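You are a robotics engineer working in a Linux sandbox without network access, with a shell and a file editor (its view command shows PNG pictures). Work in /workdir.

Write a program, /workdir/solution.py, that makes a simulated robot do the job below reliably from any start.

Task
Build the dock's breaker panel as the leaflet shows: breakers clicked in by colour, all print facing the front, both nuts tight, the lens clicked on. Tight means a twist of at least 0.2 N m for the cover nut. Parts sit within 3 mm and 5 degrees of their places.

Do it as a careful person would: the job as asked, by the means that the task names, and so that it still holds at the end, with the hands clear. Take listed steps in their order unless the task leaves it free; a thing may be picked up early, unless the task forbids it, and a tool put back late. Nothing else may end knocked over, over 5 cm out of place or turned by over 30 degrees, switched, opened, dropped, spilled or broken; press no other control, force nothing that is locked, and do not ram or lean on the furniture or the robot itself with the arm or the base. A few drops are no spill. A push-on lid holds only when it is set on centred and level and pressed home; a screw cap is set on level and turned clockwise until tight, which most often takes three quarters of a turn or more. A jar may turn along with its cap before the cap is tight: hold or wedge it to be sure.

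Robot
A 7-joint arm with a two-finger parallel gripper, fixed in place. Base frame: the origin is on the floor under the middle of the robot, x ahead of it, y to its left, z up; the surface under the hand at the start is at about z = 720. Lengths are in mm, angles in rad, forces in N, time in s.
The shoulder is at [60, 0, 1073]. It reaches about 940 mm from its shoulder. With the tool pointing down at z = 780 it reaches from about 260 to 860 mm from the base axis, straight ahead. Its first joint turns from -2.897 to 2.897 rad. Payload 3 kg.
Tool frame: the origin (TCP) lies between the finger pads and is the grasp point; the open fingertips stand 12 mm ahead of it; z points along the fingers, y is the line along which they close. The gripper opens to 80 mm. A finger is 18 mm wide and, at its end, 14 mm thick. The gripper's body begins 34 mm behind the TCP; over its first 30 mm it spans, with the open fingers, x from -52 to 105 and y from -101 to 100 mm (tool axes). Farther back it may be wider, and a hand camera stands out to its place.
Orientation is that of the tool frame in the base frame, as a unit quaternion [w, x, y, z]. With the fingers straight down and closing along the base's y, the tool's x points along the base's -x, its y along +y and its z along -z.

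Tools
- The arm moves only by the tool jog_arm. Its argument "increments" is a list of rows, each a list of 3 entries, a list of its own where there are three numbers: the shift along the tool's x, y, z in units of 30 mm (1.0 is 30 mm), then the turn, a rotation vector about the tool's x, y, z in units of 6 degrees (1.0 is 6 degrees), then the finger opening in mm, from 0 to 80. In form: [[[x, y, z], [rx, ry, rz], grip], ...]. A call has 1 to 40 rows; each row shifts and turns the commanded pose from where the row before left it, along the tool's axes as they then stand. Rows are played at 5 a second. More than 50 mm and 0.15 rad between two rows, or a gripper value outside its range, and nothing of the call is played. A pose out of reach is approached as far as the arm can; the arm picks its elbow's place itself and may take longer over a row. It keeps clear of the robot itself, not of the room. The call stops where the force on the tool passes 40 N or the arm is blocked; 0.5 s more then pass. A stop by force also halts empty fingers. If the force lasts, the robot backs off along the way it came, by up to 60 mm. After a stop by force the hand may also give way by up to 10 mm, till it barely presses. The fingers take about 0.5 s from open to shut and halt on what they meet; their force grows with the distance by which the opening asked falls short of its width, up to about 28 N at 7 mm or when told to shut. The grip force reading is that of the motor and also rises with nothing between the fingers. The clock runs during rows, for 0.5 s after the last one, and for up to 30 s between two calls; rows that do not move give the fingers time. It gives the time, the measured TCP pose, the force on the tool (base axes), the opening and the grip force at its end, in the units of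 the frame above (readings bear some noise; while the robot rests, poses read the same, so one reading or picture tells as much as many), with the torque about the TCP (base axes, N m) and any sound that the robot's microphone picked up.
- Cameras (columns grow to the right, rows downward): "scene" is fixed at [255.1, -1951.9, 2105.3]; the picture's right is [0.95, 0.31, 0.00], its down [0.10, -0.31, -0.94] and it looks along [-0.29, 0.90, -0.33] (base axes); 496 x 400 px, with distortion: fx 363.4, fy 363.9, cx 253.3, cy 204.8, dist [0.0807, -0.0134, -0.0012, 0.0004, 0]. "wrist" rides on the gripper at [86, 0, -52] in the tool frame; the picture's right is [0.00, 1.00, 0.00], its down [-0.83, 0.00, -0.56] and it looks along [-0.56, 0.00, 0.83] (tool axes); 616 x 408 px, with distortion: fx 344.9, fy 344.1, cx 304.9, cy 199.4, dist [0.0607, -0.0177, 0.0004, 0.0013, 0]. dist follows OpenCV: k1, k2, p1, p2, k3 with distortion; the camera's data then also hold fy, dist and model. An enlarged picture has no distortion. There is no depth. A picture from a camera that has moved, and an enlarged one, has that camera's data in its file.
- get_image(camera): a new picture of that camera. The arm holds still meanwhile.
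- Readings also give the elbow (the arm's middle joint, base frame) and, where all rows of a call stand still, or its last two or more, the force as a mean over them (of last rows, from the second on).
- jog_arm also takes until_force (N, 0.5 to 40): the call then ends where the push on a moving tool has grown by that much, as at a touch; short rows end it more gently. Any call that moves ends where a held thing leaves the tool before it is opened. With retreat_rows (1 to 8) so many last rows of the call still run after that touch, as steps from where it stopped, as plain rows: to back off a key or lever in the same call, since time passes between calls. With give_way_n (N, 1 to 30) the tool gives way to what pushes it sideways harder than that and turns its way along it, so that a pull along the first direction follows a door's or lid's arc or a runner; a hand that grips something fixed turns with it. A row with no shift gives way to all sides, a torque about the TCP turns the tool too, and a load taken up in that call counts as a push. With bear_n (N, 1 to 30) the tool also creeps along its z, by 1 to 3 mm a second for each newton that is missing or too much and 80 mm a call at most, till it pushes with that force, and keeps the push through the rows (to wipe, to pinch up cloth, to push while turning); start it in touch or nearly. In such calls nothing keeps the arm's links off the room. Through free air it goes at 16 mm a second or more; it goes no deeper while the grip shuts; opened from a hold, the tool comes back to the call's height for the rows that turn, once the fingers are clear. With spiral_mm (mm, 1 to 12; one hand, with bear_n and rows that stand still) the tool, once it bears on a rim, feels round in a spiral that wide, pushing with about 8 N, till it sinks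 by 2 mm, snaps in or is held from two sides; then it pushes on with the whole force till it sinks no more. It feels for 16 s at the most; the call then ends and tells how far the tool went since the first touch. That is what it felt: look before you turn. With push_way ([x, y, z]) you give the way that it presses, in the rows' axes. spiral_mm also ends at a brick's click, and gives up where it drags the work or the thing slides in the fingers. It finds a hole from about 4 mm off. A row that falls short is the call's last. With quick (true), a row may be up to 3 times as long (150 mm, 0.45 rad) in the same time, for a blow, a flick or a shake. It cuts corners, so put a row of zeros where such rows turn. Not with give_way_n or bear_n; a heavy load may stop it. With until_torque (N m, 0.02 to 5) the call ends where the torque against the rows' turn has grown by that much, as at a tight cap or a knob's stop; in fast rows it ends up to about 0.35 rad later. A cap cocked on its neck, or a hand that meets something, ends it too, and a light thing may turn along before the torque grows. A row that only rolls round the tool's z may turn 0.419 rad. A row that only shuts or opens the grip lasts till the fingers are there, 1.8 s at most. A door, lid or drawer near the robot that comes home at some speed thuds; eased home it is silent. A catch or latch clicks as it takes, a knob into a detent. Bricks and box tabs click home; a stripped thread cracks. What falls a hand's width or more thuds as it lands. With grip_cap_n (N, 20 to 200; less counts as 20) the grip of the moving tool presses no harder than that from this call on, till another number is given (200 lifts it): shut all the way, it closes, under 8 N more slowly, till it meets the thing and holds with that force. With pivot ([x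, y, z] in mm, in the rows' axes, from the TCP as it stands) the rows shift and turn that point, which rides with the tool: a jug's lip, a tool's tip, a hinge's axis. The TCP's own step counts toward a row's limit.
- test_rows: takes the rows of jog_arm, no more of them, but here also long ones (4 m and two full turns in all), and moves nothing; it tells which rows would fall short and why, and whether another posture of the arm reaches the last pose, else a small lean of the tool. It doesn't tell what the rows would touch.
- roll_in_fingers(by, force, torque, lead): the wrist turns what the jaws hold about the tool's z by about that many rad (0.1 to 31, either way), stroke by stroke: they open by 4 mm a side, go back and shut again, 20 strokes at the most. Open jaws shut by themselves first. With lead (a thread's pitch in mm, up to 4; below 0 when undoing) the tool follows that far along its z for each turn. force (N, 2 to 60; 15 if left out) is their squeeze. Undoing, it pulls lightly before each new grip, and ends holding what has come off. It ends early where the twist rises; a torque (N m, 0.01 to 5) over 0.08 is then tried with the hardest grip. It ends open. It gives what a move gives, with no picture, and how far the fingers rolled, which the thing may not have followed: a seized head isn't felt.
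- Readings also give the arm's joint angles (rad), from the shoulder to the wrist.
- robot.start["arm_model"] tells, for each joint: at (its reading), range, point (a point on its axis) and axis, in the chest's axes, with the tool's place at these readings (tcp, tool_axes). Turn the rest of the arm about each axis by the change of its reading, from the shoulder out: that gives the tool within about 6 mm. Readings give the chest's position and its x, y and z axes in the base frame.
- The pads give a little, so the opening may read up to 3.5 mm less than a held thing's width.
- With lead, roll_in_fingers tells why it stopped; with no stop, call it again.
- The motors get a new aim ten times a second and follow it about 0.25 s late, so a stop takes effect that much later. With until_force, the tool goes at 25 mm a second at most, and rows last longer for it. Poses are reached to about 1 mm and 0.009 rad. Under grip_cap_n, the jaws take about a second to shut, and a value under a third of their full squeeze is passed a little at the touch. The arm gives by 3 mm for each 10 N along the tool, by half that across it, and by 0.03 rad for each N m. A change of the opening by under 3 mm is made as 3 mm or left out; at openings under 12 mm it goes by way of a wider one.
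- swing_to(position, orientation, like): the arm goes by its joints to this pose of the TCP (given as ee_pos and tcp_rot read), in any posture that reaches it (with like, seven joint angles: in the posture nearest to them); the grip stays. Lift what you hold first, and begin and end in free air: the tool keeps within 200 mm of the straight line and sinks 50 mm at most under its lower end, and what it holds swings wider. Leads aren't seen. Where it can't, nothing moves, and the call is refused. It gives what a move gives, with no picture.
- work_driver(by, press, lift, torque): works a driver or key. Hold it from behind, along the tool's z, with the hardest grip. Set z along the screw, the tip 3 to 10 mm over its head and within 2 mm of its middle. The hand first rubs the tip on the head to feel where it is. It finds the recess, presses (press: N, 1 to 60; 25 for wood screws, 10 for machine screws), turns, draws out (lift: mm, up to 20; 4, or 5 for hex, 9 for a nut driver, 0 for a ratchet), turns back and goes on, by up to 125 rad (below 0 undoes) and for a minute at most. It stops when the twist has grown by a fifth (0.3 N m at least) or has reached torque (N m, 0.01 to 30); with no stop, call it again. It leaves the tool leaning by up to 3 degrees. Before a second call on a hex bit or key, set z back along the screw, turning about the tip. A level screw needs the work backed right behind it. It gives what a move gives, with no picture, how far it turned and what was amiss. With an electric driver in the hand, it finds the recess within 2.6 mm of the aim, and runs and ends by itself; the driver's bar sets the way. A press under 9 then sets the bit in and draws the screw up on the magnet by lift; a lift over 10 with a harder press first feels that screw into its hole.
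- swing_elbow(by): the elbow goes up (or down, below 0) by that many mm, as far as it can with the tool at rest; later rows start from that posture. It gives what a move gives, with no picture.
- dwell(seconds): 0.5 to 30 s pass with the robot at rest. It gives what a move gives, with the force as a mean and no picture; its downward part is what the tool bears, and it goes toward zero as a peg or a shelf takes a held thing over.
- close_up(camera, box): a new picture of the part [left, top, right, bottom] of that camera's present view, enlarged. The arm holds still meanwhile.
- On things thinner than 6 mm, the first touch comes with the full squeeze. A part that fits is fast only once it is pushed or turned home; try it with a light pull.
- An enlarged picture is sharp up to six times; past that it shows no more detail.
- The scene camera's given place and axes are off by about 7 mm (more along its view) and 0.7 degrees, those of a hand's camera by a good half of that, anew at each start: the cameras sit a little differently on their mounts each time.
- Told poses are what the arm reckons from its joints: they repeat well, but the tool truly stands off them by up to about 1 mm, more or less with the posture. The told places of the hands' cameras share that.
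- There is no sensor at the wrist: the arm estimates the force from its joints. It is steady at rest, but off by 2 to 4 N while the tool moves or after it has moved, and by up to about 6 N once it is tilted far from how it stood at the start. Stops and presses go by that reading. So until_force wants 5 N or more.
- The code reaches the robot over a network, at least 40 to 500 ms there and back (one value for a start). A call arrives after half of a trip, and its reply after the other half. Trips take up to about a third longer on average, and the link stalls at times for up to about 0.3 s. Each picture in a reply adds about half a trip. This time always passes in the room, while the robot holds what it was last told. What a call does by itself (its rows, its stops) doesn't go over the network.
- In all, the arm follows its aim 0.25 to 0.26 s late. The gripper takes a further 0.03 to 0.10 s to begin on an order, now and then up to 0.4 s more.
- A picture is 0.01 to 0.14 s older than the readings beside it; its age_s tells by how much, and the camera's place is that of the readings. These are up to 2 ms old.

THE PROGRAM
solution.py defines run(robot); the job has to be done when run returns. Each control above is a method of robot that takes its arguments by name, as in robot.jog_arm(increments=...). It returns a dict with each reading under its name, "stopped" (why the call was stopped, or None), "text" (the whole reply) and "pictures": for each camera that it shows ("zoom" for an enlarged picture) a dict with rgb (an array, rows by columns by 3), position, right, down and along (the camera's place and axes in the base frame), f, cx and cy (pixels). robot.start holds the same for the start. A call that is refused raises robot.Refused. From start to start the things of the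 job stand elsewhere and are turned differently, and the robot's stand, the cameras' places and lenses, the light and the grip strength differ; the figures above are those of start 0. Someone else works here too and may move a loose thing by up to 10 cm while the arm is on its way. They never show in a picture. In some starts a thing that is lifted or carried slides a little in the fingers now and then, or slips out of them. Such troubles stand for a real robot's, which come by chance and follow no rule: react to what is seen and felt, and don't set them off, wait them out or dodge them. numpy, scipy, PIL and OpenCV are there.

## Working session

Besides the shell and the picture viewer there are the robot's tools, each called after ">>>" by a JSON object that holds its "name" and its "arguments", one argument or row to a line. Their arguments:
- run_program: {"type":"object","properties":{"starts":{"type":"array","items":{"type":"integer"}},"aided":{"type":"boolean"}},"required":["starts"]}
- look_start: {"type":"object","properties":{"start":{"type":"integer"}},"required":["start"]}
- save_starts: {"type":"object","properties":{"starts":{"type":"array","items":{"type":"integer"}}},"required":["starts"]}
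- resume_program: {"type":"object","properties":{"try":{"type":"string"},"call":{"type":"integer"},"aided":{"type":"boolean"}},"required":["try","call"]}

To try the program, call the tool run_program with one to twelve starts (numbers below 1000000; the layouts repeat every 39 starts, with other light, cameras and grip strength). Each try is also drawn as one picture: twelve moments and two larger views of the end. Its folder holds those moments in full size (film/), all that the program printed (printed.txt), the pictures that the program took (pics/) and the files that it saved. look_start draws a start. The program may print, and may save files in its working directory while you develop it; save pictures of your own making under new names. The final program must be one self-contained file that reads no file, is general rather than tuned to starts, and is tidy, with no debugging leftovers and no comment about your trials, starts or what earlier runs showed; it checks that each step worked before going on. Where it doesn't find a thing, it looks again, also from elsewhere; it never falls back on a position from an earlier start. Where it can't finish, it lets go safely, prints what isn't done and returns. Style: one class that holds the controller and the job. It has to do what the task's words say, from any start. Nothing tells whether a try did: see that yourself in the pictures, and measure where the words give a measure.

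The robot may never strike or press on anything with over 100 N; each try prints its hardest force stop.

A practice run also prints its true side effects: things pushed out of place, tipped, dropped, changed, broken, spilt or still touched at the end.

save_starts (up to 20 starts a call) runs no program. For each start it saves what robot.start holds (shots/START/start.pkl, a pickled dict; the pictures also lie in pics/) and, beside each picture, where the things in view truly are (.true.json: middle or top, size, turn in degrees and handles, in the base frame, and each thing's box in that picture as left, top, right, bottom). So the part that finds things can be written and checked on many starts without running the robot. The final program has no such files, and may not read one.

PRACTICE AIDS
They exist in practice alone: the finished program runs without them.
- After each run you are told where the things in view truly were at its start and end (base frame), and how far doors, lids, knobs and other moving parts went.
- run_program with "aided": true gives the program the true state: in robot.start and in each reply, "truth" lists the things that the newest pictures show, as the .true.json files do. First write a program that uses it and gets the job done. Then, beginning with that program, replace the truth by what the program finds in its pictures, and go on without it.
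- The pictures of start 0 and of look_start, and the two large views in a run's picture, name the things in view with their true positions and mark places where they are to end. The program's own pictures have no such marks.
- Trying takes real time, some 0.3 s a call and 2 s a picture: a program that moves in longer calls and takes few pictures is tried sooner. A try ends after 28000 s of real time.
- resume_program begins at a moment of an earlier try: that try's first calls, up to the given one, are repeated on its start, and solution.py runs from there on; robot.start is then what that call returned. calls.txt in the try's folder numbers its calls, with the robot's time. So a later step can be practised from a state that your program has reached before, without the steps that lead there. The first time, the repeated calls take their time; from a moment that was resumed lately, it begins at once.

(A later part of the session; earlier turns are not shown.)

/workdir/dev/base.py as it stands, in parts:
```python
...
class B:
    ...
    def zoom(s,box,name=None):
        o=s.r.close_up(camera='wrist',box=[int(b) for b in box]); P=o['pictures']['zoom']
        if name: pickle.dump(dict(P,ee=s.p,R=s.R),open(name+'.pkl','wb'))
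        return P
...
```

>>> {"name": "run_program", "arguments": {
  "starts": [6]
}}

```text
start 6: the program ran to its end; ended at 124 s after 80 calls; force stops 0; side effects: none; picture: runs/005_start6/film.png
truly, at the start (base frame, mm): neutral bar middle [661.0, 304.0, 737.0], turned -114.0 degrees; ground bar middle [699.0, 3.0, 737.0], turned 135.0 degrees; panel cover middle [625.0, -320.0, 752.0], turned -90.0 degrees; double breaker middle [590.0, 295.0, 753.0], turned -90.0 degrees; surge module middle [457.0, 102.0, 741.0], turned 170.0 degrees; red breaker middle [497.0, 295.0, 753.0], turned -90.0 degrees; yellow breaker middle [590.0, 218.0, 753.0], turned -90.0 degrees; blue breaker middle [497.0, 225.0, 753.0], turned -90.0 degrees; green breaker middle [590.0, 155.0, 753.0], turned -90.0 degrees; cover nut middle [497.0, -390.0, 737.0], turned -90.0 degrees; cover nut middle [497.0, -320.0, 737.0], turned -90.0 degrees; lamp lens middle [517.0, -239.0, 737.0], turned -1.0 degrees; dock panel case middle [565.0, -40.0, 756.0], turned -90.0 degrees; dock panel parts board middle [595.0, -50.0, 729.0], turned -90.0 degrees
truly, at the end (base frame, mm): ground bar middle [699.0, 3.0, 737.0], turned 135.0 degrees; panel cover middle [625.0, -320.0, 752.0], turned -90.0 degrees; double breaker middle [590.0, 295.0, 753.0], turned -90.0 degrees; surge module middle [457.0, 102.0, 741.0], turned 170.0 degrees; red breaker middle [497.0, 295.0, 753.0], turned -90.0 degrees; yellow breaker middle [590.0, 218.0, 753.0], turned -90.0 degrees; blue breaker middle [497.0, 225.0, 753.0], turned -90.0 degrees; green breaker middle [590.0, 155.0, 753.0], turned -90.0 degrees; cover nut middle [497.0, -390.0, 737.0], turned -90.0 degrees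; cover nut middle [497.0, -320.0, 737.0], turned -90.0 degrees; lamp lens middle [517.0, -239.0, 737.0], turned -1.0 degrees; dock panel case middle [565.0, -40.0, 756.0], turned -90.0 degrees; dock panel parts board middle [595.0, -50.0, 729.0], turned -90.0 degrees
truly, parts that move: backup power button slides from 0 (shut) to 4 (open) mm: -0 at the start, -0 to -0 on the way, -0 at the end
.091, 1.721, -0.579] []
go [419.2 102.  851.1] -> [418.8 101.8 851. ] ang 0.4 None [-1.2, 0.3, -1.0] open 80.0 j [2.093, 1.326, -1.494, 2.735, 1.607, 1.229, -0.648] []
go [465.2 148.5 847.4] -> [464.7 149.1 846.2] ang 0.29 None [-0.6, -0.5, -1.0] open 80.0 j [1.962, 1.442, -1.475, 2.436, 1.37, 1.358, 1.314] []
go [484.6 106.9 854. ] -> [480.7 118.  852.7] ang 17.01 None [0.3, 1.4, -1.3] open 80.0 j [1.847, 1.677, -1.559, 2.45, 1.597, 1.658, 2.066] []
go [693.2 304.  848.9] -> [692.4 303.6 849.4] ang 0.38 None [-0.9, 1.3, -0.4] open 80.0 j [0.677, 1.454, -1.162, 0.534, 1.257, 1.976, 0.202] []
go [617.8 323.2 843.4] -> [619.1 322.4 843.4] ang 0.81 None [0.6, 1.4, -0.4] open 80.0 j [1.663, 1.438, -1.396, 1.829, 1.436, 1.185, 0.298] []
go [676.7 313.1 852. ] -> [666.1 315.9 850.2] ang 22.56 None [-0.2, 0.8, 0.3] open 80.0 j [1.468, 1.588, -1.539, 1.618, 1.597, 1.478, 2.077] []
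go [731.2   3.  848.9] -> [732.4   3.8 846.9] ang 0.43 None [-1.4, 0.8, 0.4] open 80.0 j [0.517, 1.428, -1.281, 0.897, 1.105, 1.922, -0.367] []
go [665.6 -30.4 843.4] -> [665.2 -31.1 843.7] ang 0.12 None [-0.3, 1.0, -1.4] open 80.0 j [1.079, 1.257, -1.349, 1.988, 1.557, 1.264, -1.686] []
go [718.8  22.8 850. ] -> [719.3  22.4 849.6] ang 0.2 None [-0.8, -0.3, 0.4] open 80.0 j [1.03, 1.408, -1.412, 1.669, 1.41, 1.403, 1.744] []
go [ 660.5 -320.   925. ] -> [ 660.3 -319.5  926.2] ang 0.34 None [-1.4, 0.9, -0.5] open 80.0 j [0.038, 1.321, -1.232, 0.799, 0.775, 1.937, -0.77] []
go [ 542.2 -320.   908.7] -> [ 541.6 -319.4  907.5] ang 0.56 None [0.1, 0.1, -0.7] open 80.0 j [0.648, 1.026, -1.403, 2.084, 1.26, 1.152, -1.349] []
go [ 610.6 -238.4  908.7] -> [ 610.8 -238.6  908.8] ang 0.54 None [-1.2, -0.5, -0.4] open 80.0 j [0.813, 1.236, -1.464, 1.965, 1.257, 1.26, 0.307] []
go [ 450. -100.  950.] -> [ 449.7 -100.8  949. ] ang 0.38 None [-0.2, -0.8, -0.9] open 80.0 j [1.536, 1.028, -1.792, 2.592, 1.1, 1.218, -1.037] []
go [ 450. -100.  950.] -> [450.1 -99.9 950.1] ang 0.26 None [-0.7, 0.0, -1.1] open 80.0 j [1.534, 1.028, -1.794, 2.587, 1.089, 1.227, -1.028] []
go [ 450. -100.  950.] -> [ 449.8 -100.   950. ] ang 0.34 None [-0.8, -0.2, -0.5] open 54.1 j [1.539, 1.028, -1.796, 2.592, 1.098, 1.22, -1.031] []
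go [ 450. -100.  950.] -> [ 449.9 -100.   950. ] ang 0.26 None [-1.0, 0.0, -0.5] open 24.0 j [1.534, 1.026, -1.794, 2.587, 1.089, 1.227, -1.028] []
go [ 450. -100.  950.] -> [ 449.9 -100.   950. ] ang 0.26 None [-1.2, 0.0, -0.6] open 0.0 j [1.534, 1.028, -1.794, 2.587, 1.089, 1.227, -1.028] []
```

```bash
cd /workdir/runs/005_start6; head -26 printed.txt; cat > /workdir/dev/mp.py <<'E'
import sys,cv2,numpy as np,pickle
out,cols,sc=sys.argv[1],int(sys.argv[2]),float(sys.argv[3]); fs=sys.argv[4:]
ims=[]
for f in fs:
    i=pickle.load(open(f,'rb'))['rgb'][::-1,::-1,::-1].copy()
    i=cv2.resize(i,None,fx=sc,fy=sc,interpolation=cv2.INTER_CUBIC if sc>1 else cv2.INTER_AREA); cv2.putText(i,f.split('/')[-1][:-4],(3,12),0,0.45,(0,255,255),1); ims.append(i)
h=min(max(i.shape[0] for i in ims),int(430*sc));w=max(i.shape[1] for i in ims)
M=np.zeros(((len(ims)+cols-1)//cols*h,cols*w,3),np.uint8)
for k,i in enumerate(ims):
    i=i[:h]; M[k//cols*h:k//cols*h+i.shape[0],k%cols*w:k%cols*w+i.shape[1]]=i
cv2.imwrite(out,M)
E
python ../../dev/mp.py /tmp/a.png 4 0.7 blue?.pkl dbl?.pkl surge?.pkl;  python ../../dev/mp.py /tmp/b.png 3 0.7 neut?.pkl gnd?.pkl nut?.pkl lens?.pkl
```

```text
go [500.   0. 950.] -> [ 4.992e+02 -7.000e-01  9.497e+02] ang 0.11 None [-0.5, 1.4, -0.5] open 80.0 j [0.297, -0.136, -0.302, 2.571, -0.063, 0.703, 0.044] []
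go [500.   0. 950.] -> [5.003e+02 5.000e-01 9.508e+02] ang 0.0 None [-1.3, 1.1, -1.7] open 80.0 j [0.298, -0.136, -0.3, 2.566, -0.063, 0.705, 0.047] []
go [500.   0. 950.] -> [5.004e+02 4.000e-01 9.497e+02] ang 0.0 None [-1.1, 0.7, -1.4] open 80.0 j [0.298, -0.133, -0.3, 2.567, -0.061, 0.703, 0.047] []
[5.005e+02 4.000e-01 9.499e+02]
[5.004e+02 4.000e-01 9.499e+02]
[5.004e+02 4.000e-01 9.499e+02]
[5.004e+02 4.000e-01 9.499e+02]
[5.004e+02 4.000e-01 9.499e+02]
[ 4.993e+02 -3.000e-01  9.499e+02]
[ 4.992e+02 -2.000e-01  9.497e+02]
go [600.5 -40.  920. ] -> [600.8 -40.3 921.1] ang 0.17 None [-1.8, 1.5, 0.1] open 80.0 j [0.206, 0.517, -0.309, 1.728, 0.091, 1.48, -0.145] []
go [499.8 -40.  911.5] -> [498.9 -39.3 910.5] ang 0.03 None [-0.9, 2.2, 0.0] open 80.0 j [0.253, -0.035, -0.346, 2.587, -0.021, 0.592, -0.075] []
go [ 553.7 -104.3  911.5] -> [ 553.5 -104.6  911.3] ang 0.14 None [-1.8, 1.7, -1.1] open 80.0 j [0.127, 0.129, -0.332, 2.377, 0.065, 0.642, -1.653] []
go [553.7  24.3 911.5] -> [555.2  24.7 911.5] ang 0.71 None [-1.3, -1.5, 0.7] open 80.0 j [0.552, 0.117, -0.497, 2.403, 0.094, 0.639, 1.391] []
go [602.1 -33.5 919.6] -> [602.8 -32.5 920.2] ang 0.66 None [-1.7, 0.5, -0.1] open 80.0 j [1.323, 1.044, -1.499, 2.238, 1.333, 1.126, 2.073] []
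go [549.6 -55.4 922.2] -> [601.1 -34.  919.1] ang 143.48 None [-1.8, 0.8, -1.1] open 80.0 j [1.332, 1.339, -1.597, 2.238, 1.518, 1.374, 2.073] []
go [549.6 -24.6 922.2] -> [550.1 -24.4 922.2] ang 0.35 None [-0.2, 1.0, -0.4] open 80.0 j [1.257, 1.119, -1.567, 2.175, 1.173, 1.56, -0.082] []
go [575.9 -21.1 922.2] -> [575.4 -20.7 922. ] ang 0.45 None [-0.4, -0.4, 0.2] open 80.0 j [1.328, 1.21, -1.607, 2.288, 1.497, 1.47, 1.131] []
go [529.2 225.  863.9] -> [528.8 224.9 864.1] ang 0.43 None [-1.0, -0.7, -0.7] open 80.0 j [1.438, 1.126, -1.307, 1.854, 1.044, 1.707, -0.276] []
go [449.7 225.  858.4] -> [450.  224.5 858.3] ang 0.23 None [-0.2, 1.1, -1.6] open 80.0 j [2.161, 1.204, -1.443, 2.534, 1.531, 1.025, -0.361] []
go [480.8 269.4 858.4] -> [480.3 269.5 858. ] ang 0.38 None [-1.7, 0.8, -1.0] open 80.0 j [2.03, 1.346, -1.45, 2.258, 1.293, 1.239, 1.073] []
go [514.8 228.1 867. ] -> [504.3 241.  864.5] ang 32.79 None [-0.9, 1.6, -1.0] open 80.0 j [1.93, 1.625, -1.576, 2.262, 1.578, 1.571, 2.07] []
go [489.2 102.  852.9] -> [489.1 102.  852.3] ang 0.43 None [-1.9, 1.7, -0.7] open 80.0 j [1.468, 1.257, -1.428, 2.121, 1.091, 1.721, -0.579] []
go [419.2 102.  851.1] -> [418.8 101.8 851. ] ang 0.4 None [-1.2, 0.3, -1.0] open 80.0 j [2.093, 1.326, -1.494, 2.735, 1.607, 1.229, -0.648] []
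go [465.2 148.5 847.4] -> [464.7 149.1 846.2] ang 0.29 None [-0.6, -0.5, -1.0] open 80.0 j [1.962, 1.442, -1.475, 2.436, 1.37, 1.358, 1.314] []
go [484.6 106.9 854. ] -> [480.7 118.  852.7] ang 17.01 None [0.3, 1.4, -1.3] open 80.0 j [1.847, 1.677, -1.559, 2.45, 1.597, 1.658, 2.066] []
```

View /tmp/a.png

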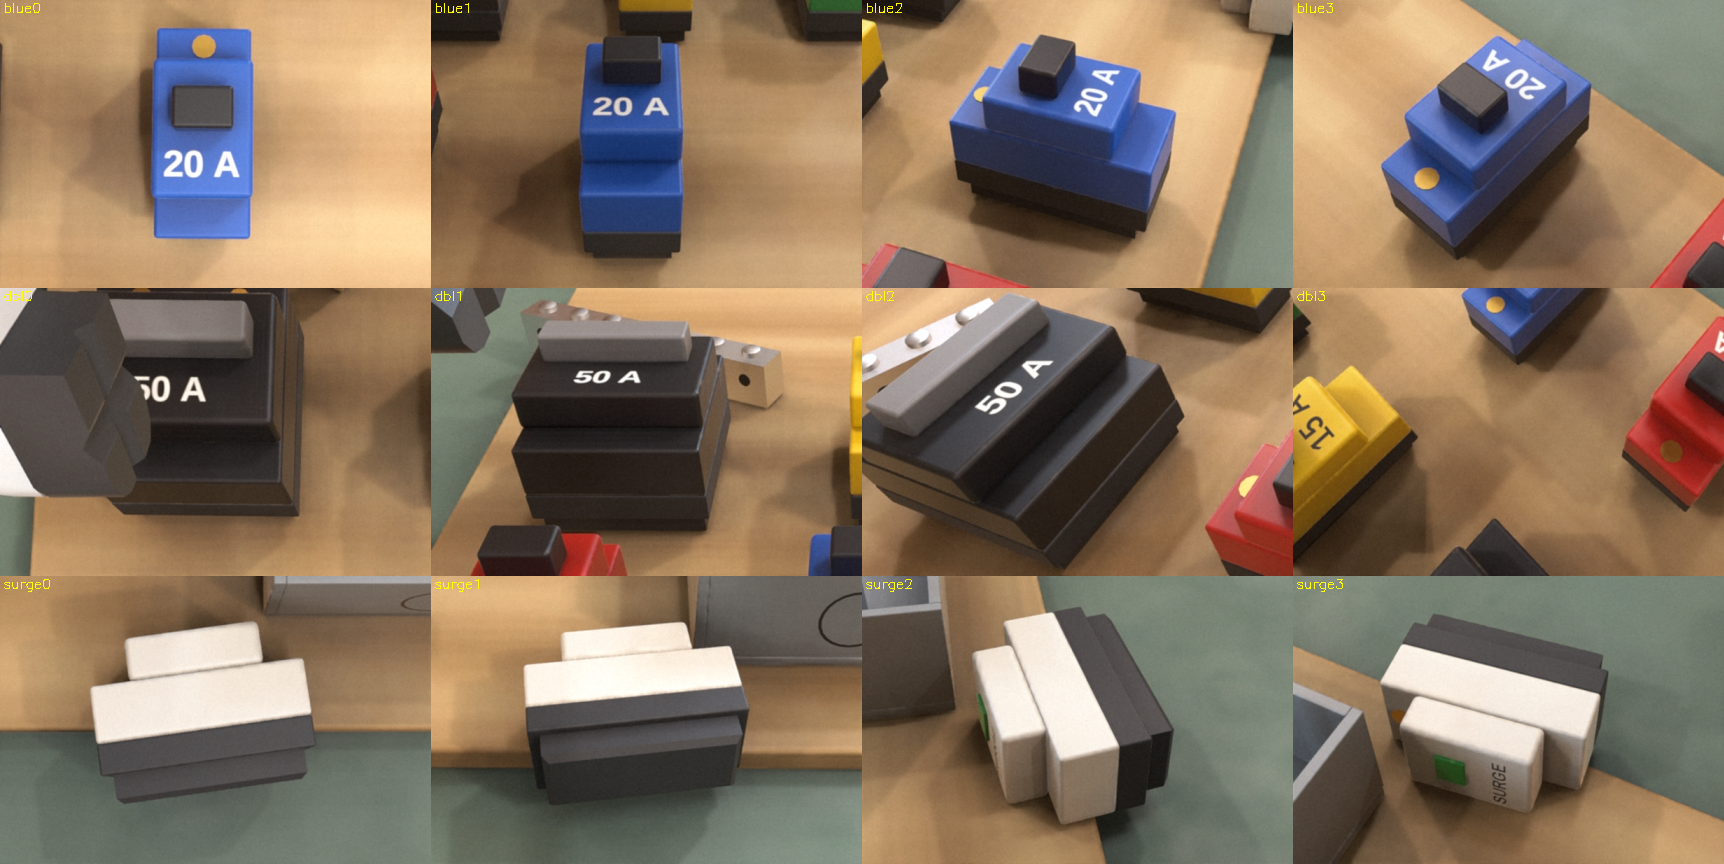

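View /tmp/b.png

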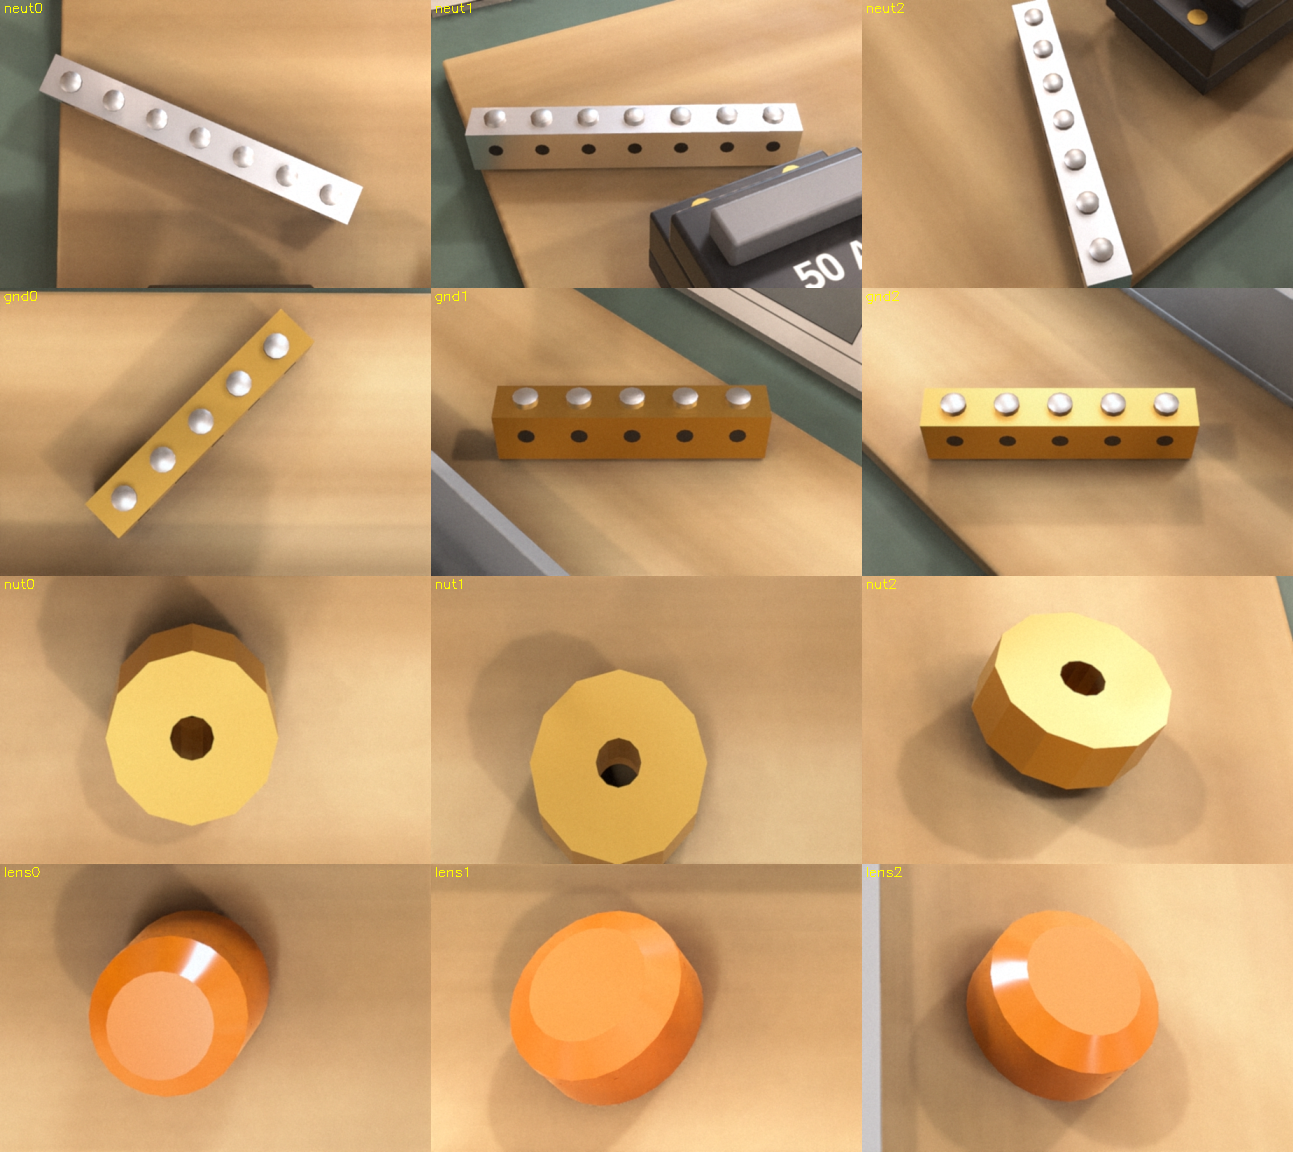

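```bash
cd /workdir/runs/005_start6; python ../../dev/mp.py /tmp/a.png 3 0.85 case2.pkl case3.pkl case7.pkl cov?.pkl fing80.pkl fing24.pkl fing0.pkl; ls pics | tail -2; python - <<'E'
import cv2,glob
f=sorted(glob.glob('pics/*zoom.png'))[-1]; cv2.imwrite('/tmp/b.png',cv2.imread(f))
E
```

```text
097_zoom.json
097_zoom.png
```

View /tmp/a.png

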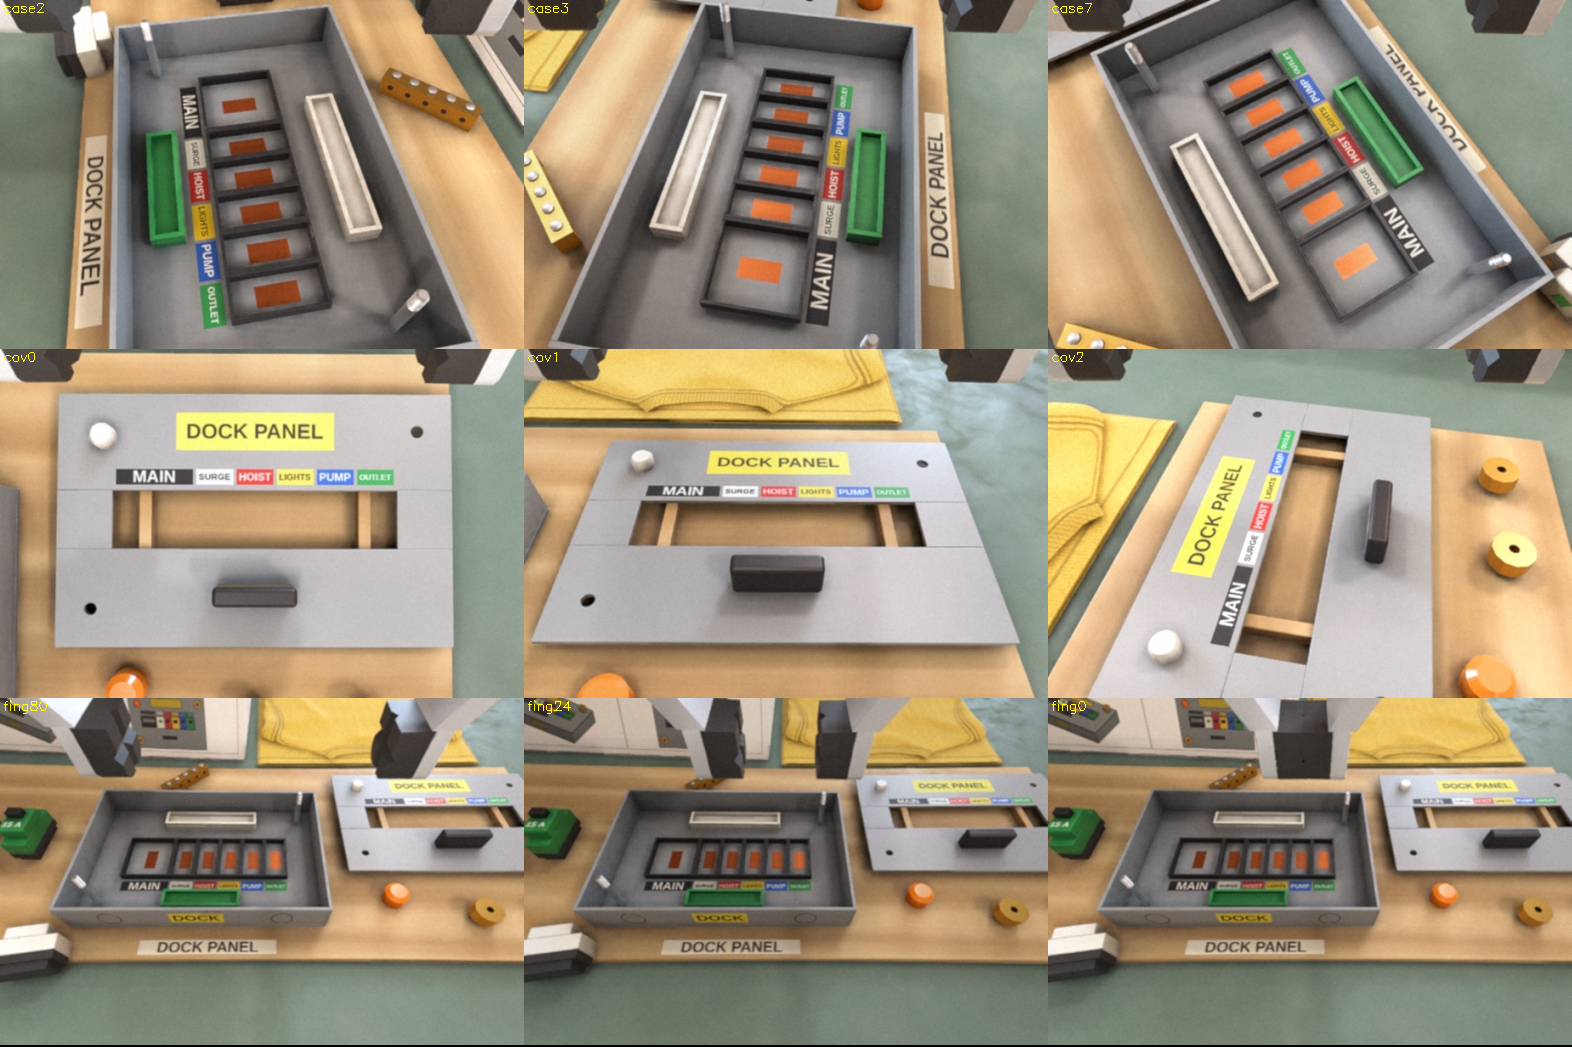

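View /tmp/b.png

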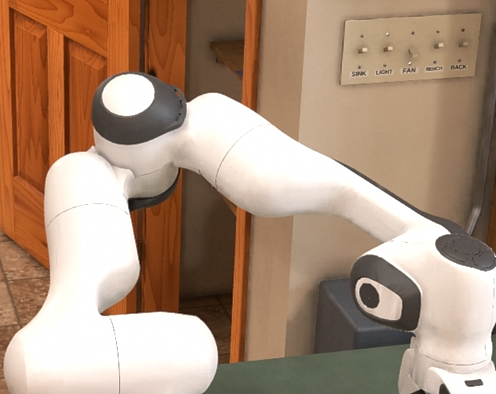

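```bash
cd /workdir; cat > dev/geo.py <<'E'
import numpy as np,cv2,pickle
from scipy.spatial.transform import Rotation as Rot
from scipy.optimize import least_squares
def load(f): return pickle.load(open(f,'rb'))
def cam(P,c=np.zeros(6)):
    A=np.stack([P['right'],P['down'],P['along']],1); u,_,v=np.linalg.svd(A); A=u@v
    return P['position']+A@c[:3],A@Rot.from_rotvec(c[3:]).as_matrix()
def proj(P,X,c=np.zeros(6)):
    o,A=cam(P,c); q=(X-o)@A; x=q[...,:2]/q[...,2:]
    if 'dist' in P:
        k1,k2,p1,p2,k3=P['dist']; r=(x**2).sum(-1); a,b=x[...,0],x[...,1]
        g=1+k1*r+k2*r*r
        x=np.stack([a*g+2*p1*a*b+p2*(r+2*a*a),b*g+p1*(r+2*b*b)+2*p2*a*b],-1)
    return x*[P['f'],P.get('fy',P['f'])]+[P['cx'],P['cy']]
def frame(x,y,z,yaw):
    T=np.eye(4); T[:3,:3]=Rot.from_euler('z',yaw,degrees=True).as_matrix(); T[:3,3]=x,y,z; return T
def ap(T,X): return np.asarray(X)@T[:3,:3].T+T[:3,3]
def ortho(P,T,ur,vr,z,s,c=np.zeros(6),grid=10):
    u=np.arange(ur[0],ur[1],1/s); v=np.arange(vr[1],vr[0],-1/s); U,V=np.meshgrid(u,v)
    m=proj(P,ap(T,np.stack([U,V,U*0+z],-1)),c).astype('f4')
    im=cv2.remap(P['rgb'][...,::-1].copy(),m[...,0],m[...,1],cv2.INTER_CUBIC)
    if grid:
        for a in range(int(np.ceil(ur[0]/grid))*grid,int(ur[1]),grid):
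            x=int(round((a-ur[0])*s)); cv2.line(im,(x,0),(x,8),(0,0,255),1); cv2.putText(im,str(a),(x-10,20),0,.33,(0,255,255))
        for a in range(int(np.ceil(vr[0]/grid))*grid,int(vr[1]),grid):
            y=int(round((vr[1]-a)*s)); cv2.line(im,(0,y),(8,y),(0,0,255),1); cv2.putText(im,str(a),(10,y+4),0,.33,(0,255,255))
    return im
E
python - <<'E'
import sys; sys.path.insert(0,'dev')
from geo import *
T=frame(565,-40,729,-90)
# copper patch centroids in each view
pts=[]
for k in range(8):
    P=load(f'runs/005_start6/case{k}.pkl')
    im=ortho(P,T,(-100,100),(-30,30),3,8,grid=0).astype(float)
    m=((im[...,2]-im[...,0])/(im.sum(-1)+1)>0.18).astype('u1')
    n,l,st,ce=cv2.connectedComponentsWithStats(m)
    print(k,P['rgb'].shape,sorted([(round(ce[i][0]/8-100,1),round(30-ce[i][1]/8,1),st[i,2]/8,st[i,3]/8) for i in range(1,n) if st[i,4]>3000]).__repr__().replace('np.float64',''))
cv2.imwrite('/tmp/a.png',ortho(load('runs/005_start6/case0.pkl'),T,(-130,130),(-85,85),3,5))
E
```

```text
0 (411, 616, 3) [((-67.8), (1.0), (11.875), (24.0)), ((-29.0), (0.9), (12.5), (24.25)), ((-3.3), (0.8), (12.625), (24.625)), ((22.3), (0.8), (12.625), (24.625)), ((47.9), (0.7), (12.5), (24.625)), ((73.5), (0.7), (12.375), (24.5))]
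1 (411, 616, 3) [((-68.3), (2.0), (12.125), (24.375)), ((-29.3), (1.9), (13.0), (25.5)), ((-3.9), (-28.7), (23.875), (2.625)), ((-3.5), (1.7), (13.125), (25.125)), ((22.0), (-28.7), (24.0), (2.625)), ((22.3), (1.7), (13.25), (25.25)), ((47.8), (1.8), (12.625), (24.375))]
2 (411, 616, 3) [((-66.4), (-3.8), (12.0), (24.0)), ((-27.9), (-3.8), (11.875), (24.125)), ((-1.7), (-3.8), (12.75), (24.375)), ((23.8), (-3.8), (12.375), (24.25)), ((49.6), (-3.8), (12.375), (24.375)), ((75.3), (-3.8), (12.25), (24.375))]
3 (411, 616, 3) [((-62.8), (4.2), (12.5), (24.625)), ((-24.1), (4.2), (13.0), (24.75)), ((1.3), (-27.2), (23.625), (4.75)), ((1.4), (4.2), (13.25), (24.5)), ((27.2), (-27.5), (23.875), (5.0)), ((27.5), (4.2), (12.125), (24.25)), ((53.6), (4.3), (11.5), (24.125)), ((79.7), (4.4), (10.375), (24.125))]
4 (411, 616, 3) [((-59.7), (-0.6), (11.75), (24.125)), ((30.7), (-1.1), (11.75), (24.0)), ((56.3), (-1.1), (12.5), (24.5)), ((82.1), (-1.2), (12.625), (24.375))]
5 (411, 616, 3) [((-59.7), (-0.9), (12.0), (24.375)), ((30.8), (-1.4), (11.375), (23.875)), ((56.3), (-1.4), (12.5), (24.5)), ((82.1), (-1.5), (12.625), (24.5))]
6 (411, 616, 3) [((-65.7), (3.7), (12.0), (24.25)), ((-27.0), (3.6), (12.625), (24.625)), ((-1.7), (-27.8), (23.375), (4.125)), ((-1.3), (3.6), (12.625), (24.375)), ((24.2), (-27.9), (23.625), (4.25)), ((24.3), (3.3), (12.75), (24.375)), ((50.1), (3.3), (12.875), (24.25)), ((75.6), (3.3), (12.875), (24.5))]
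7 (411, 616, 3) [((-60.7), (3.0), (12.125), (24.0)), ((-22.0), (2.6), (12.75), (24.5)), ((3.6), (-28.5), (23.375), (3.125)), ((3.7), (2.5), (12.625), (24.5)), ((29.4), (-28.4), (23.625), (3.375)), ((29.5), (2.5), (12.625), (24.5)), ((55.3), (2.4), (12.625), (24.375)), ((80.8), (2.3), (13.5), (24.5))]
```

View /tmp/a.png

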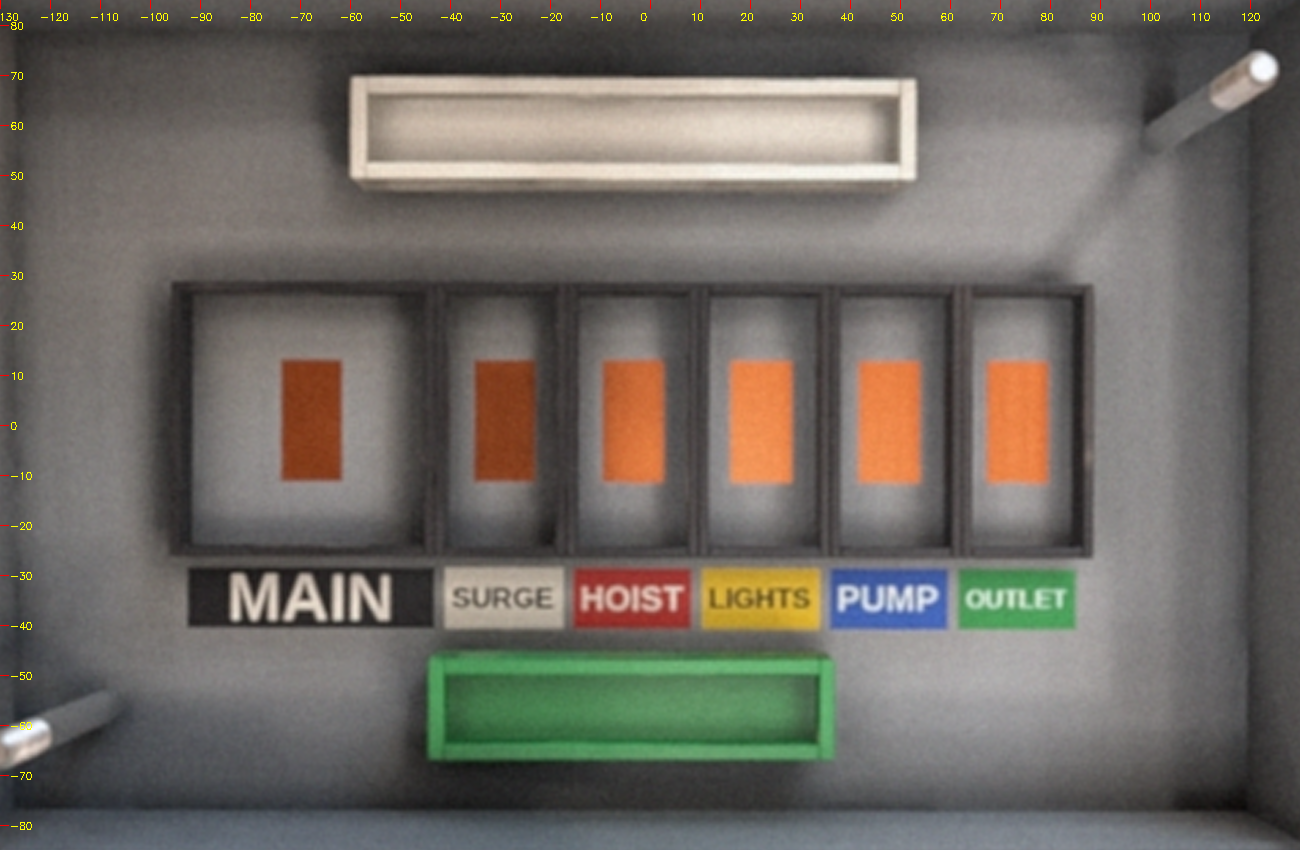

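```bash
cd /workdir; cat > dev/vis0.py <<'E'
import numpy as np,cv2
from geo import *
def rect(u,v,w,d): return np.array([[u-w/2,v-d/2],[u+w/2,v-d/2],[u+w/2,v+d/2],[u-w/2,v+d/2]])
def ring(u,v,r,n=24,ph=0): a=np.arange(n)*2*np.pi/n+ph; return np.stack([u+r*np.cos(a),v+r*np.sin(a)],1)
def lift(o,z): return np.c_[o,np.full(len(o),z)]
def prism(o,z0,z1,o1=None,use='tbs'):
    lo,hi=lift(o,z0),lift(o if o1 is None else o1,z1); n=len(o); E=[]
    N=np.cross(np.roll(lo,-1,0)-lo,hi-lo); N/=np.linalg.norm(N,axis=1)[:,None]
    up=np.array([0,0,1.])
    for i in range(n):
        j=(i+1)%n
        if 't' in use: E.append((hi[i],hi[j],N[i],up,0))
        if 'b' in use: E.append((lo[i],lo[j],N[i],-up,0))
        if 's' in use: E.append((lo[i],hi[i],N[i],N[i-1],n>4))
    pl=np.r_[np.c_[N,(N*lo).sum(1)],[[0,0,1,z1],[0,0,-1,-z0]]]
    return E,[pl]
def flat(o,z):
    p=lift(o,z); up=np.array([0,0,1.]); return [(p[i-1],p[i],up,up,0) for i in range(len(p))],[]
def pocket(u,v,w,d,t,z0,z1,tv=None):
    tv=t if tv is None else tv
    E=flat(rect(u,v,w,d),z1)[0]+flat(rect(u,v,w+2*t,d+2*tv),z1)[0]; S=[]
    for s in(-1,1):
        S+=prism(rect(u+s*(w+t)/2,v,t,d+2*tv),z0,z1)[1]+prism(rect(u,v+s*(d+tv)/2,w+2*t,tv),z0,z1)[1]
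    return E,S
def build(parts):
    E=sum((p[0] for p in parts),[]); S=sum((p[1] for p in parts),[])
    return dict(A=np.array([e[0] for e in E]),B=np.array([e[1] for e in E]),N1=np.array([e[2] for e in E]),N2=np.array([e[3] for e in E]),sm=np.array([e[4] for e in E],bool),S=S)
def samples(M,sp):
    L=np.linalg.norm(M['B']-M['A'],axis=1); n=np.maximum(1,(L/sp).round().astype(int))
    e=np.repeat(np.arange(len(n)),n); t=np.concatenate([(np.arange(k)+.5)/k for k in n]); return e,t
def hidden(X,eye,S):
    D=eye-X; D/=np.linalg.norm(D,axis=1)[:,None]; h=np.zeros(len(X),bool)
    for pl in S:
        den=D@pl[:,:3].T; num=pl[:,3]-0.02-X@pl[:,:3].T
        t=num/np.where(np.abs(den)<1e-9,1e-9,den)
        h|=np.maximum(np.where(den<0,t,-1e9).max(1),0)<np.where(den>=0,t,1e9).min(1)
    return h
def prep(P):
    if 'img' not in P: P['img']=cv2.GaussianBlur(np.sqrt(P['rgb'].astype('f4')+4)*16,(0,0),0.8)
    return P['img']
def search(P,p,n,reach):
    img=prep(P); R=int(np.ceil(reach))+2; o=np.arange(-R,R+1,dtype='f4'); tg=n[:,::-1]*[1,-1]
    pr=0
    for s in(-1.5,0,1.5):
        q=(p[:,None]+o[None,:,None]*n[:,None]+s*tg[:,None]).astype('f4')
        pr=pr+cv2.remap(img,q[...,0],q[...,1],cv2.INTER_LINEAR,borderMode=cv2.BORDER_REPLICATE)/3
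    g=np.linalg.norm(pr[:,2:]-pr[:,:-2],axis=2)/2
    a,b,c=g[:,:-2],g[:,1:-1],g[:,2:]; off=o[2:-2]
    sc=np.where((b>=a)&(b>c)&(b>1.5),b/(b+6)*np.exp(-.5*(off/(reach*.7))**2),0)
    k=sc.argmax(1); i=np.arange(len(p)); a,b,c=a[i,k],b[i,k],c[i,k]
    return off[k]+.5*(a-c)/np.minimum(a-2*b+c,-1e-6)*(sc[i,k]>0),np.where(sc[i,k]>0,b/(b+6),0)
def match(P,M,T,e,t,c,reach_mm):
    o,_=cam(P,c); eye=T[:3,:3].T@(o-T[:3,3]); X=M['A'][e]+(M['B']-M['A'])[e]*t[:,None]
    D=eye-X; f1,f2=(D*M['N1'][e]).sum(1)>0,(D*M['N2'][e]).sum(1)>0
    ok=np.where(M['sm'][e],f1!=f2,f1|f2)&~hidden(X,eye,M['S'])
    p=proj(P,ap(T,X),c); d=(M['B']-M['A'])[e]; p2=proj(P,ap(T,X+.1*d/np.linalg.norm(d,axis=1)[:,None]),c)
    n=(p2-p)[:,::-1]*[1,-1]; n/=np.linalg.norm(n,axis=1)[:,None]+1e-12
    h,w=P['rgb'].shape[:2]; ok&=(p>3).all(1)&(p<[w-4,h-4]).all(1)
    sc=P['f']/np.median(np.linalg.norm(D,axis=1))
    if not ok.any(): return e[ok],t[ok],p[ok],n[ok],t[ok],sc
    off,wt=search(P,p[ok],n[ok],max(1.5,reach_mm*sc))
    return e[ok],t[ok],p[ok]+off[:,None]*n[ok],n[ok],wt,sc
def gfit(views,model,g,free,reaches,sp=2,sig=.15,verbose=True,prior=None):
    # model(g)->(M,T); camera correction in g['c0'..'c5']; per-view shifts g['s{k}{i}']
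    for reach in reaches:
        M,T=model(g); e,t=samples(M,sp)
        def cc(g,k): return np.array([g.get(f'c{i}',0)+g.get(f's{k}_{i}',0) for i in range(6)])*[1,1,1,.001,.001,.001]
        obs=[match(P,M,T,e,t,cc(g,k),reach) for k,P in enumerate(views)]
        def res(x):
            h=dict(g,**dict(zip(free,x))); M,T=model(h); out=[]
            for k,(P,(e,t,q,n,w,sc)) in enumerate(zip(views,obs)):
                X=M['A'][e]+(M['B']-M['A'])[e]*t[:,None]
                out.append(((proj(P,ap(T,X),cc(h,k))-q)*n).sum(1)/sc*np.sqrt(w))
            return np.concatenate(out)
        x0=np.array([g.get(k,0.) for k in free],float); x=x0.copy()
        pw=np.array([(prior or {}).get(k[0],0) if k[0]=='s' and k[1].isdigit() else 0 for k in free])
        for it in range(3):
            r=res(x); J=np.stack([(res(x+d)-r)/1e-3 for d in np.eye(len(x))*1e-3],1)
            s=max(sig,reach/4); w=1/(1+(r/s)**2)
            x-=np.linalg.solve(J.T@(J*w[:,None])+np.diag(pw+1e-3),J.T@(w*r)+pw*x)
        g.update(zip(free,map(float,x)))
    if verbose: print('med res',np.median(np.abs(r[r!=0])).round(3),{k:round(g[k],2) for k in free})
    return g
def draw(P,M,T,c,sp=1.0,scale=1):
    e,t=samples(M,sp); o,_=cam(P,c); eye=T[:3,:3].T@(o-T[:3,3]); X=M['A'][e]+(M['B']-M['A'])[e]*t[:,None]
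    D=eye-X; f1,f2=(D*M['N1'][e]).sum(1)>0,(D*M['N2'][e]).sum(1)>0
    ok=np.where(M['sm'][e],f1!=f2,f1|f2)&~hidden(X,eye,M['S'])
    im=cv2.resize(P['rgb'][...,::-1].copy(),None,fx=scale,fy=scale,interpolation=cv2.INTER_CUBIC)
    for p in (proj(P,ap(T,X[ok]),c)+.5)*scale-.5:
        x,y=int(round(p[0])),int(round(p[1]))
        if 0<=x<im.shape[1] and 0<=y<im.shape[0]: im[y,x]=(255,0,255)
    return im[::-1,::-1]
def cvec(g,k=-1): return np.array([g.get(f'c{i}',0)+g.get(f's{k}_{i}',0) for i in range(6)])*[1,1,1,.001,.001,.001]
E
cat > dev/g1.py <<'E'
from vis0 import *
V=[load(f'../runs/005_start6/case{k}.pkl') for k in range(8)]
US=[-65,-26,0,26,52,78]
def m0(g):
    ps=[flat(rect(u*g['k'],0,g['pw'],g['pd']),g['zf']) for u in US]+[flat(rect(u*g['k'],g['lv'],g['lw']+(26 if u==-65 else 0),g['ld']),g['zf']) for u in US]
    return build(ps),frame(565+g['x'],-40+g['y'],729,-90+g['yaw'])
g=dict(k=1,pw=12,pd=24,zf=3,lv=-36,lw=24,ld=12,x=0,y=0,yaw=0,c0=3,c2=-2)
C=[f'c{i}' for i in range(6)]
g=gfit(V,m0,g,['c0','c1','c2'],[5,5,4,3])
g=gfit(V,m0,g,C+['x','y','yaw'],[3,2,1.5,1])
g=gfit(V,m0,g,C+['x','y','yaw','zf','pw','pd','lv','lw','ld'],[1,1,.7])
g=gfit(V,m0,g,C+['x','y','yaw','zf','pw','pd','lv','lw','ld','k']+[f's{k}_{i}' for k in range(8) for i in range(3)],[1,.7,.7],prior={'s':.1})
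pickle.dump(g,open('g1.pkl','wb'))
E
cd dev; time python g1.py
```

```text
med res 0.629 {'c0': 4.93, 'c1': -0.68, 'c2': -5.24}
med res 0.377 {'c0': 7.96, 'c1': -3.07, 'c2': -3.2, 'c3': -8.79, 'c4': -11.88, 'c5': 34.99, 'x': 0.34, 'y': 0.34, 'yaw': -2.34}
med res 0.275 {'c0': 9.64, 'c1': -4.1, 'c2': -1.81, 'c3': -13.49, 'c4': -18.54, 'c5': 24.77, 'x': 0.44, 'y': 0.38, 'yaw': -1.81, 'zf': 3.95, 'pw': 12.09, 'pd': 24.59, 'lv': -35.73, 'lw': 24.39, 'ld': 12.34}
med res 0.189 {'c0': 7.84, 'c1': -4.13, 'c2': 13.71, 'c3': -14.34, 'c4': -13.72, 'c5': 9.77, 'x': 0.44, 'y': 0.55, 'yaw': -0.84, 'zf': 4.39, 'pw': 11.38, 'pd': 23.32, 'lv': -33.72, 'lw': 22.72, 'ld': 11.67, 'k': 0.94, 's0_0': -0.36, 's0_1': 0.05, 's0_2': -1.44, 's1_0': -0.26, 's1_1': 0.12, 's1_2': -0.68, 's2_0': 0.02, 's2_1': -0.46, 's2_2': 1.52, 's3_0': 0.21, 's3_1': -0.25, 's3_2': -0.21, 's4_0': -0.15, 's4_1': 0.26, 's4_2': -0.16, 's5_0': -0.11, 's5_1': -0.11, 's5_2': -0.3, 's6_0': 0.46, 's6_1': 0.05, 's6_2': -0.16, 's7_0': 0.17, 's7_1': 0.34, 's7_2': 1.44}
real	0m1.074s
user	0m1.382s
sys	0m0.098s
```

```bash
cd /workdir/dev; cat > g1.py <<'E'
from vis0 import *
V=[load(f'../runs/005_start6/case{k}.pkl') for k in range(8)]
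US=np.array([-65,-26,0,26,52,78.])
T=frame(565,-40,729,-90)
obs=[]
for k,P in enumerate(V):
    im=ortho(P,T,(-100,100),(-20,20),3,8,grid=0).astype(float)
    m=((im[...,2]-im[...,0])/(im.sum(-1)+1)>0.18).astype('u1')
    n,l,st,ce=cv2.connectedComponentsWithStats(m)
    for i in range(1,n):
        if st[i,4]>12000:
            u,v=ce[i][0]/8-100,20-ce[i][1]/8
            obs.append((k,np.abs(US-u).argmin(),proj(P,ap(T,np.array([u,v,3.])))))
def res(x):
    T=frame(565+x[6],-40+x[7],729,-90+x[8])
    return np.concatenate([proj(V[k],ap(T,np.array([US[j]*x[9],0,3])),x[:6]*[1,1,1,.001,.001,.001])-q for k,j,q in obs])
r=least_squares(res,np.r_[np.zeros(9),1]); print(r.x.round(3),np.abs(r.fun).mean(), V[0]['f'])
for k in range(8): print(k,np.array([r.fun[2*i:2*i+2] for i,o in enumerate(obs) if o[0]==k]).round(1).tolist())
E
python g1.py
```

```text
[ -2.593  -0.657 -35.212   1.741  -6.179  -3.184  -0.184  -0.609  -0.045
   1.113] 0.20935770917229357 509.4
0 [[0.1, 0.2], [0.3, 0.1], [0.3, 0.2], [0.2, 0.1], [-0.1, -0.0], [-0.1, -0.1]]
1 [[0.1, -0.4], [-0.3, -0.2], [0.1, -0.3], [0.1, -0.4], [-0.4, -0.8]]
2 [[0.1, -0.2], [0.1, 0.1], [-0.1, -0.2], [0.0, 0.2], [-0.0, -0.1], [0.0, -0.4]]
3 [[-0.0, 0.2], [0.0, -0.0], [-0.1, 0.5], [-0.1, -0.4], [-0.1, -0.8], [-0.0, -0.0]]
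4 [[0.2, -0.1], [-0.4, -0.2], [-0.1, -0.1], [-0.0, 0.0]]
5 [[0.0, 0.1], [-0.1, -0.0], [-0.1, 0.0], [-0.7, -0.3]]
6 [[0.2, 0.3], [0.1, 0.4], [0.2, 0.2], [0.4, 0.6], [0.4, 0.5], [0.2, 0.5]]
7 [[-0.6, 0.4], [-0.1, -0.0], [0.0, 0.0], [-0.0, 0.1], [-0.0, 0.1], [0.3, 0.5]]
```

```bash
cd /workdir/dev; cat >> g1.py <<'E'
def res2(x): return res(np.r_[x,1])
r=least_squares(res2,np.zeros(9)); print(r.x.round(3),np.abs(r.fun).mean())
def m0(g):
    ps=[flat(rect(u*g['k'],0,g['pw'],g['pd']),g['zf']) for u in US]+[flat(rect(u*g['k'],g['lv'],g['lw']+(26 if u==-65 else 0),g['ld']),g['zf']) for u in US]
    return build(ps),frame(565+g['x'],-40+g['y'],729,-90+g['yaw'])
g=dict(k=1,pw=12,pd=24,zf=3,lv=-36,lw=24,ld=12,x=r.x[6],y=r.x[7],yaw=r.x[8]); C=[f'c{i}' for i in range(6)]; g.update(zip(C,r.x[:6]))
V+=[load('../runs/005_start6/fing80.pkl'),load('../runs/004_start6/casez.pkl'),load('../runs/004_start6/case2z.pkl')]
g=gfit(V,m0,g,C+['x','y','yaw','zf','pw','pd','lv','lw','ld'],[1,1,.7,.7])
g=gfit(V,m0,g,C+['x','y','yaw','zf','pw','pd','lv','lw','ld']+[f's{k}_{i}' for k in range(11) for i in range(3)],[1,.7,.7],prior={'s':.1})
pickle.dump(g,open('g1.pkl','wb'))
M,T=m0(g); cv2.imwrite('/tmp/a.png',np.hstack([draw(V[k],M,T,cvec(g,k),scale=1.4) for k in (1,3)]))
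E
python g1.py | tail -3
```

```text
[-2.627 -0.806 -3.414  1.974 -5.059 -4.057 -0.195 -0.513  0.014] 0.26117873286402044
med res 0.13 {'c0': -1.79, 'c1': -1.05, 'c2': -4.47, 'c3': -0.43, 'c4': -8.13, 'c5': -1.84, 'x': -0.25, 'y': -0.48, 'yaw': -0.09, 'zf': 4.05, 'pw': 12.5, 'pd': 24.45, 'lv': -35.77, 'lw': 23.79, 'ld': 12.2}
med res 0.106 {'c0': -1.7, 'c1': -0.94, 'c2': -5.48, 'c3': -0.87, 'c4': -8.5, 'c5': 3.79, 'x': -0.05, 'y': -0.39, 'yaw': -0.43, 'zf': 4.63, 'pw': 12.49, 'pd': 24.46, 'lv': -35.82, 'lw': 23.85, 'ld': 12.2, 's0_0': 0.33, 's0_1': -0.1, 's0_2': 0.03, 's1_0': 0.04, 's1_1': 0.13, 's1_2': 0.33, 's2_0': -0.21, 's2_1': 0.3, 's2_2': -0.28, 's3_0': 0.07, 's3_1': 0.16, 's3_2': 0.04, 's4_0': -0.07, 's4_1': -0.16, 's4_2': 0.53, 's5_0': -0.07, 's5_1': -0.22, 's5_2': 0.56, 's6_0': 0.29, 's6_1': -0.02, 's6_2': 0.41, 's7_0': 0.17, 's7_1': -0.28, 's7_2': 0.4, 's8_0': -0.9, 's8_1': -0.22, 's8_2': -1.71, 's9_0': 0.31, 's9_1': 0.03, 's9_2': -0.17, 's10_0': 0.04, 's10_1': 0.37, 's10_2': -0.15}
```

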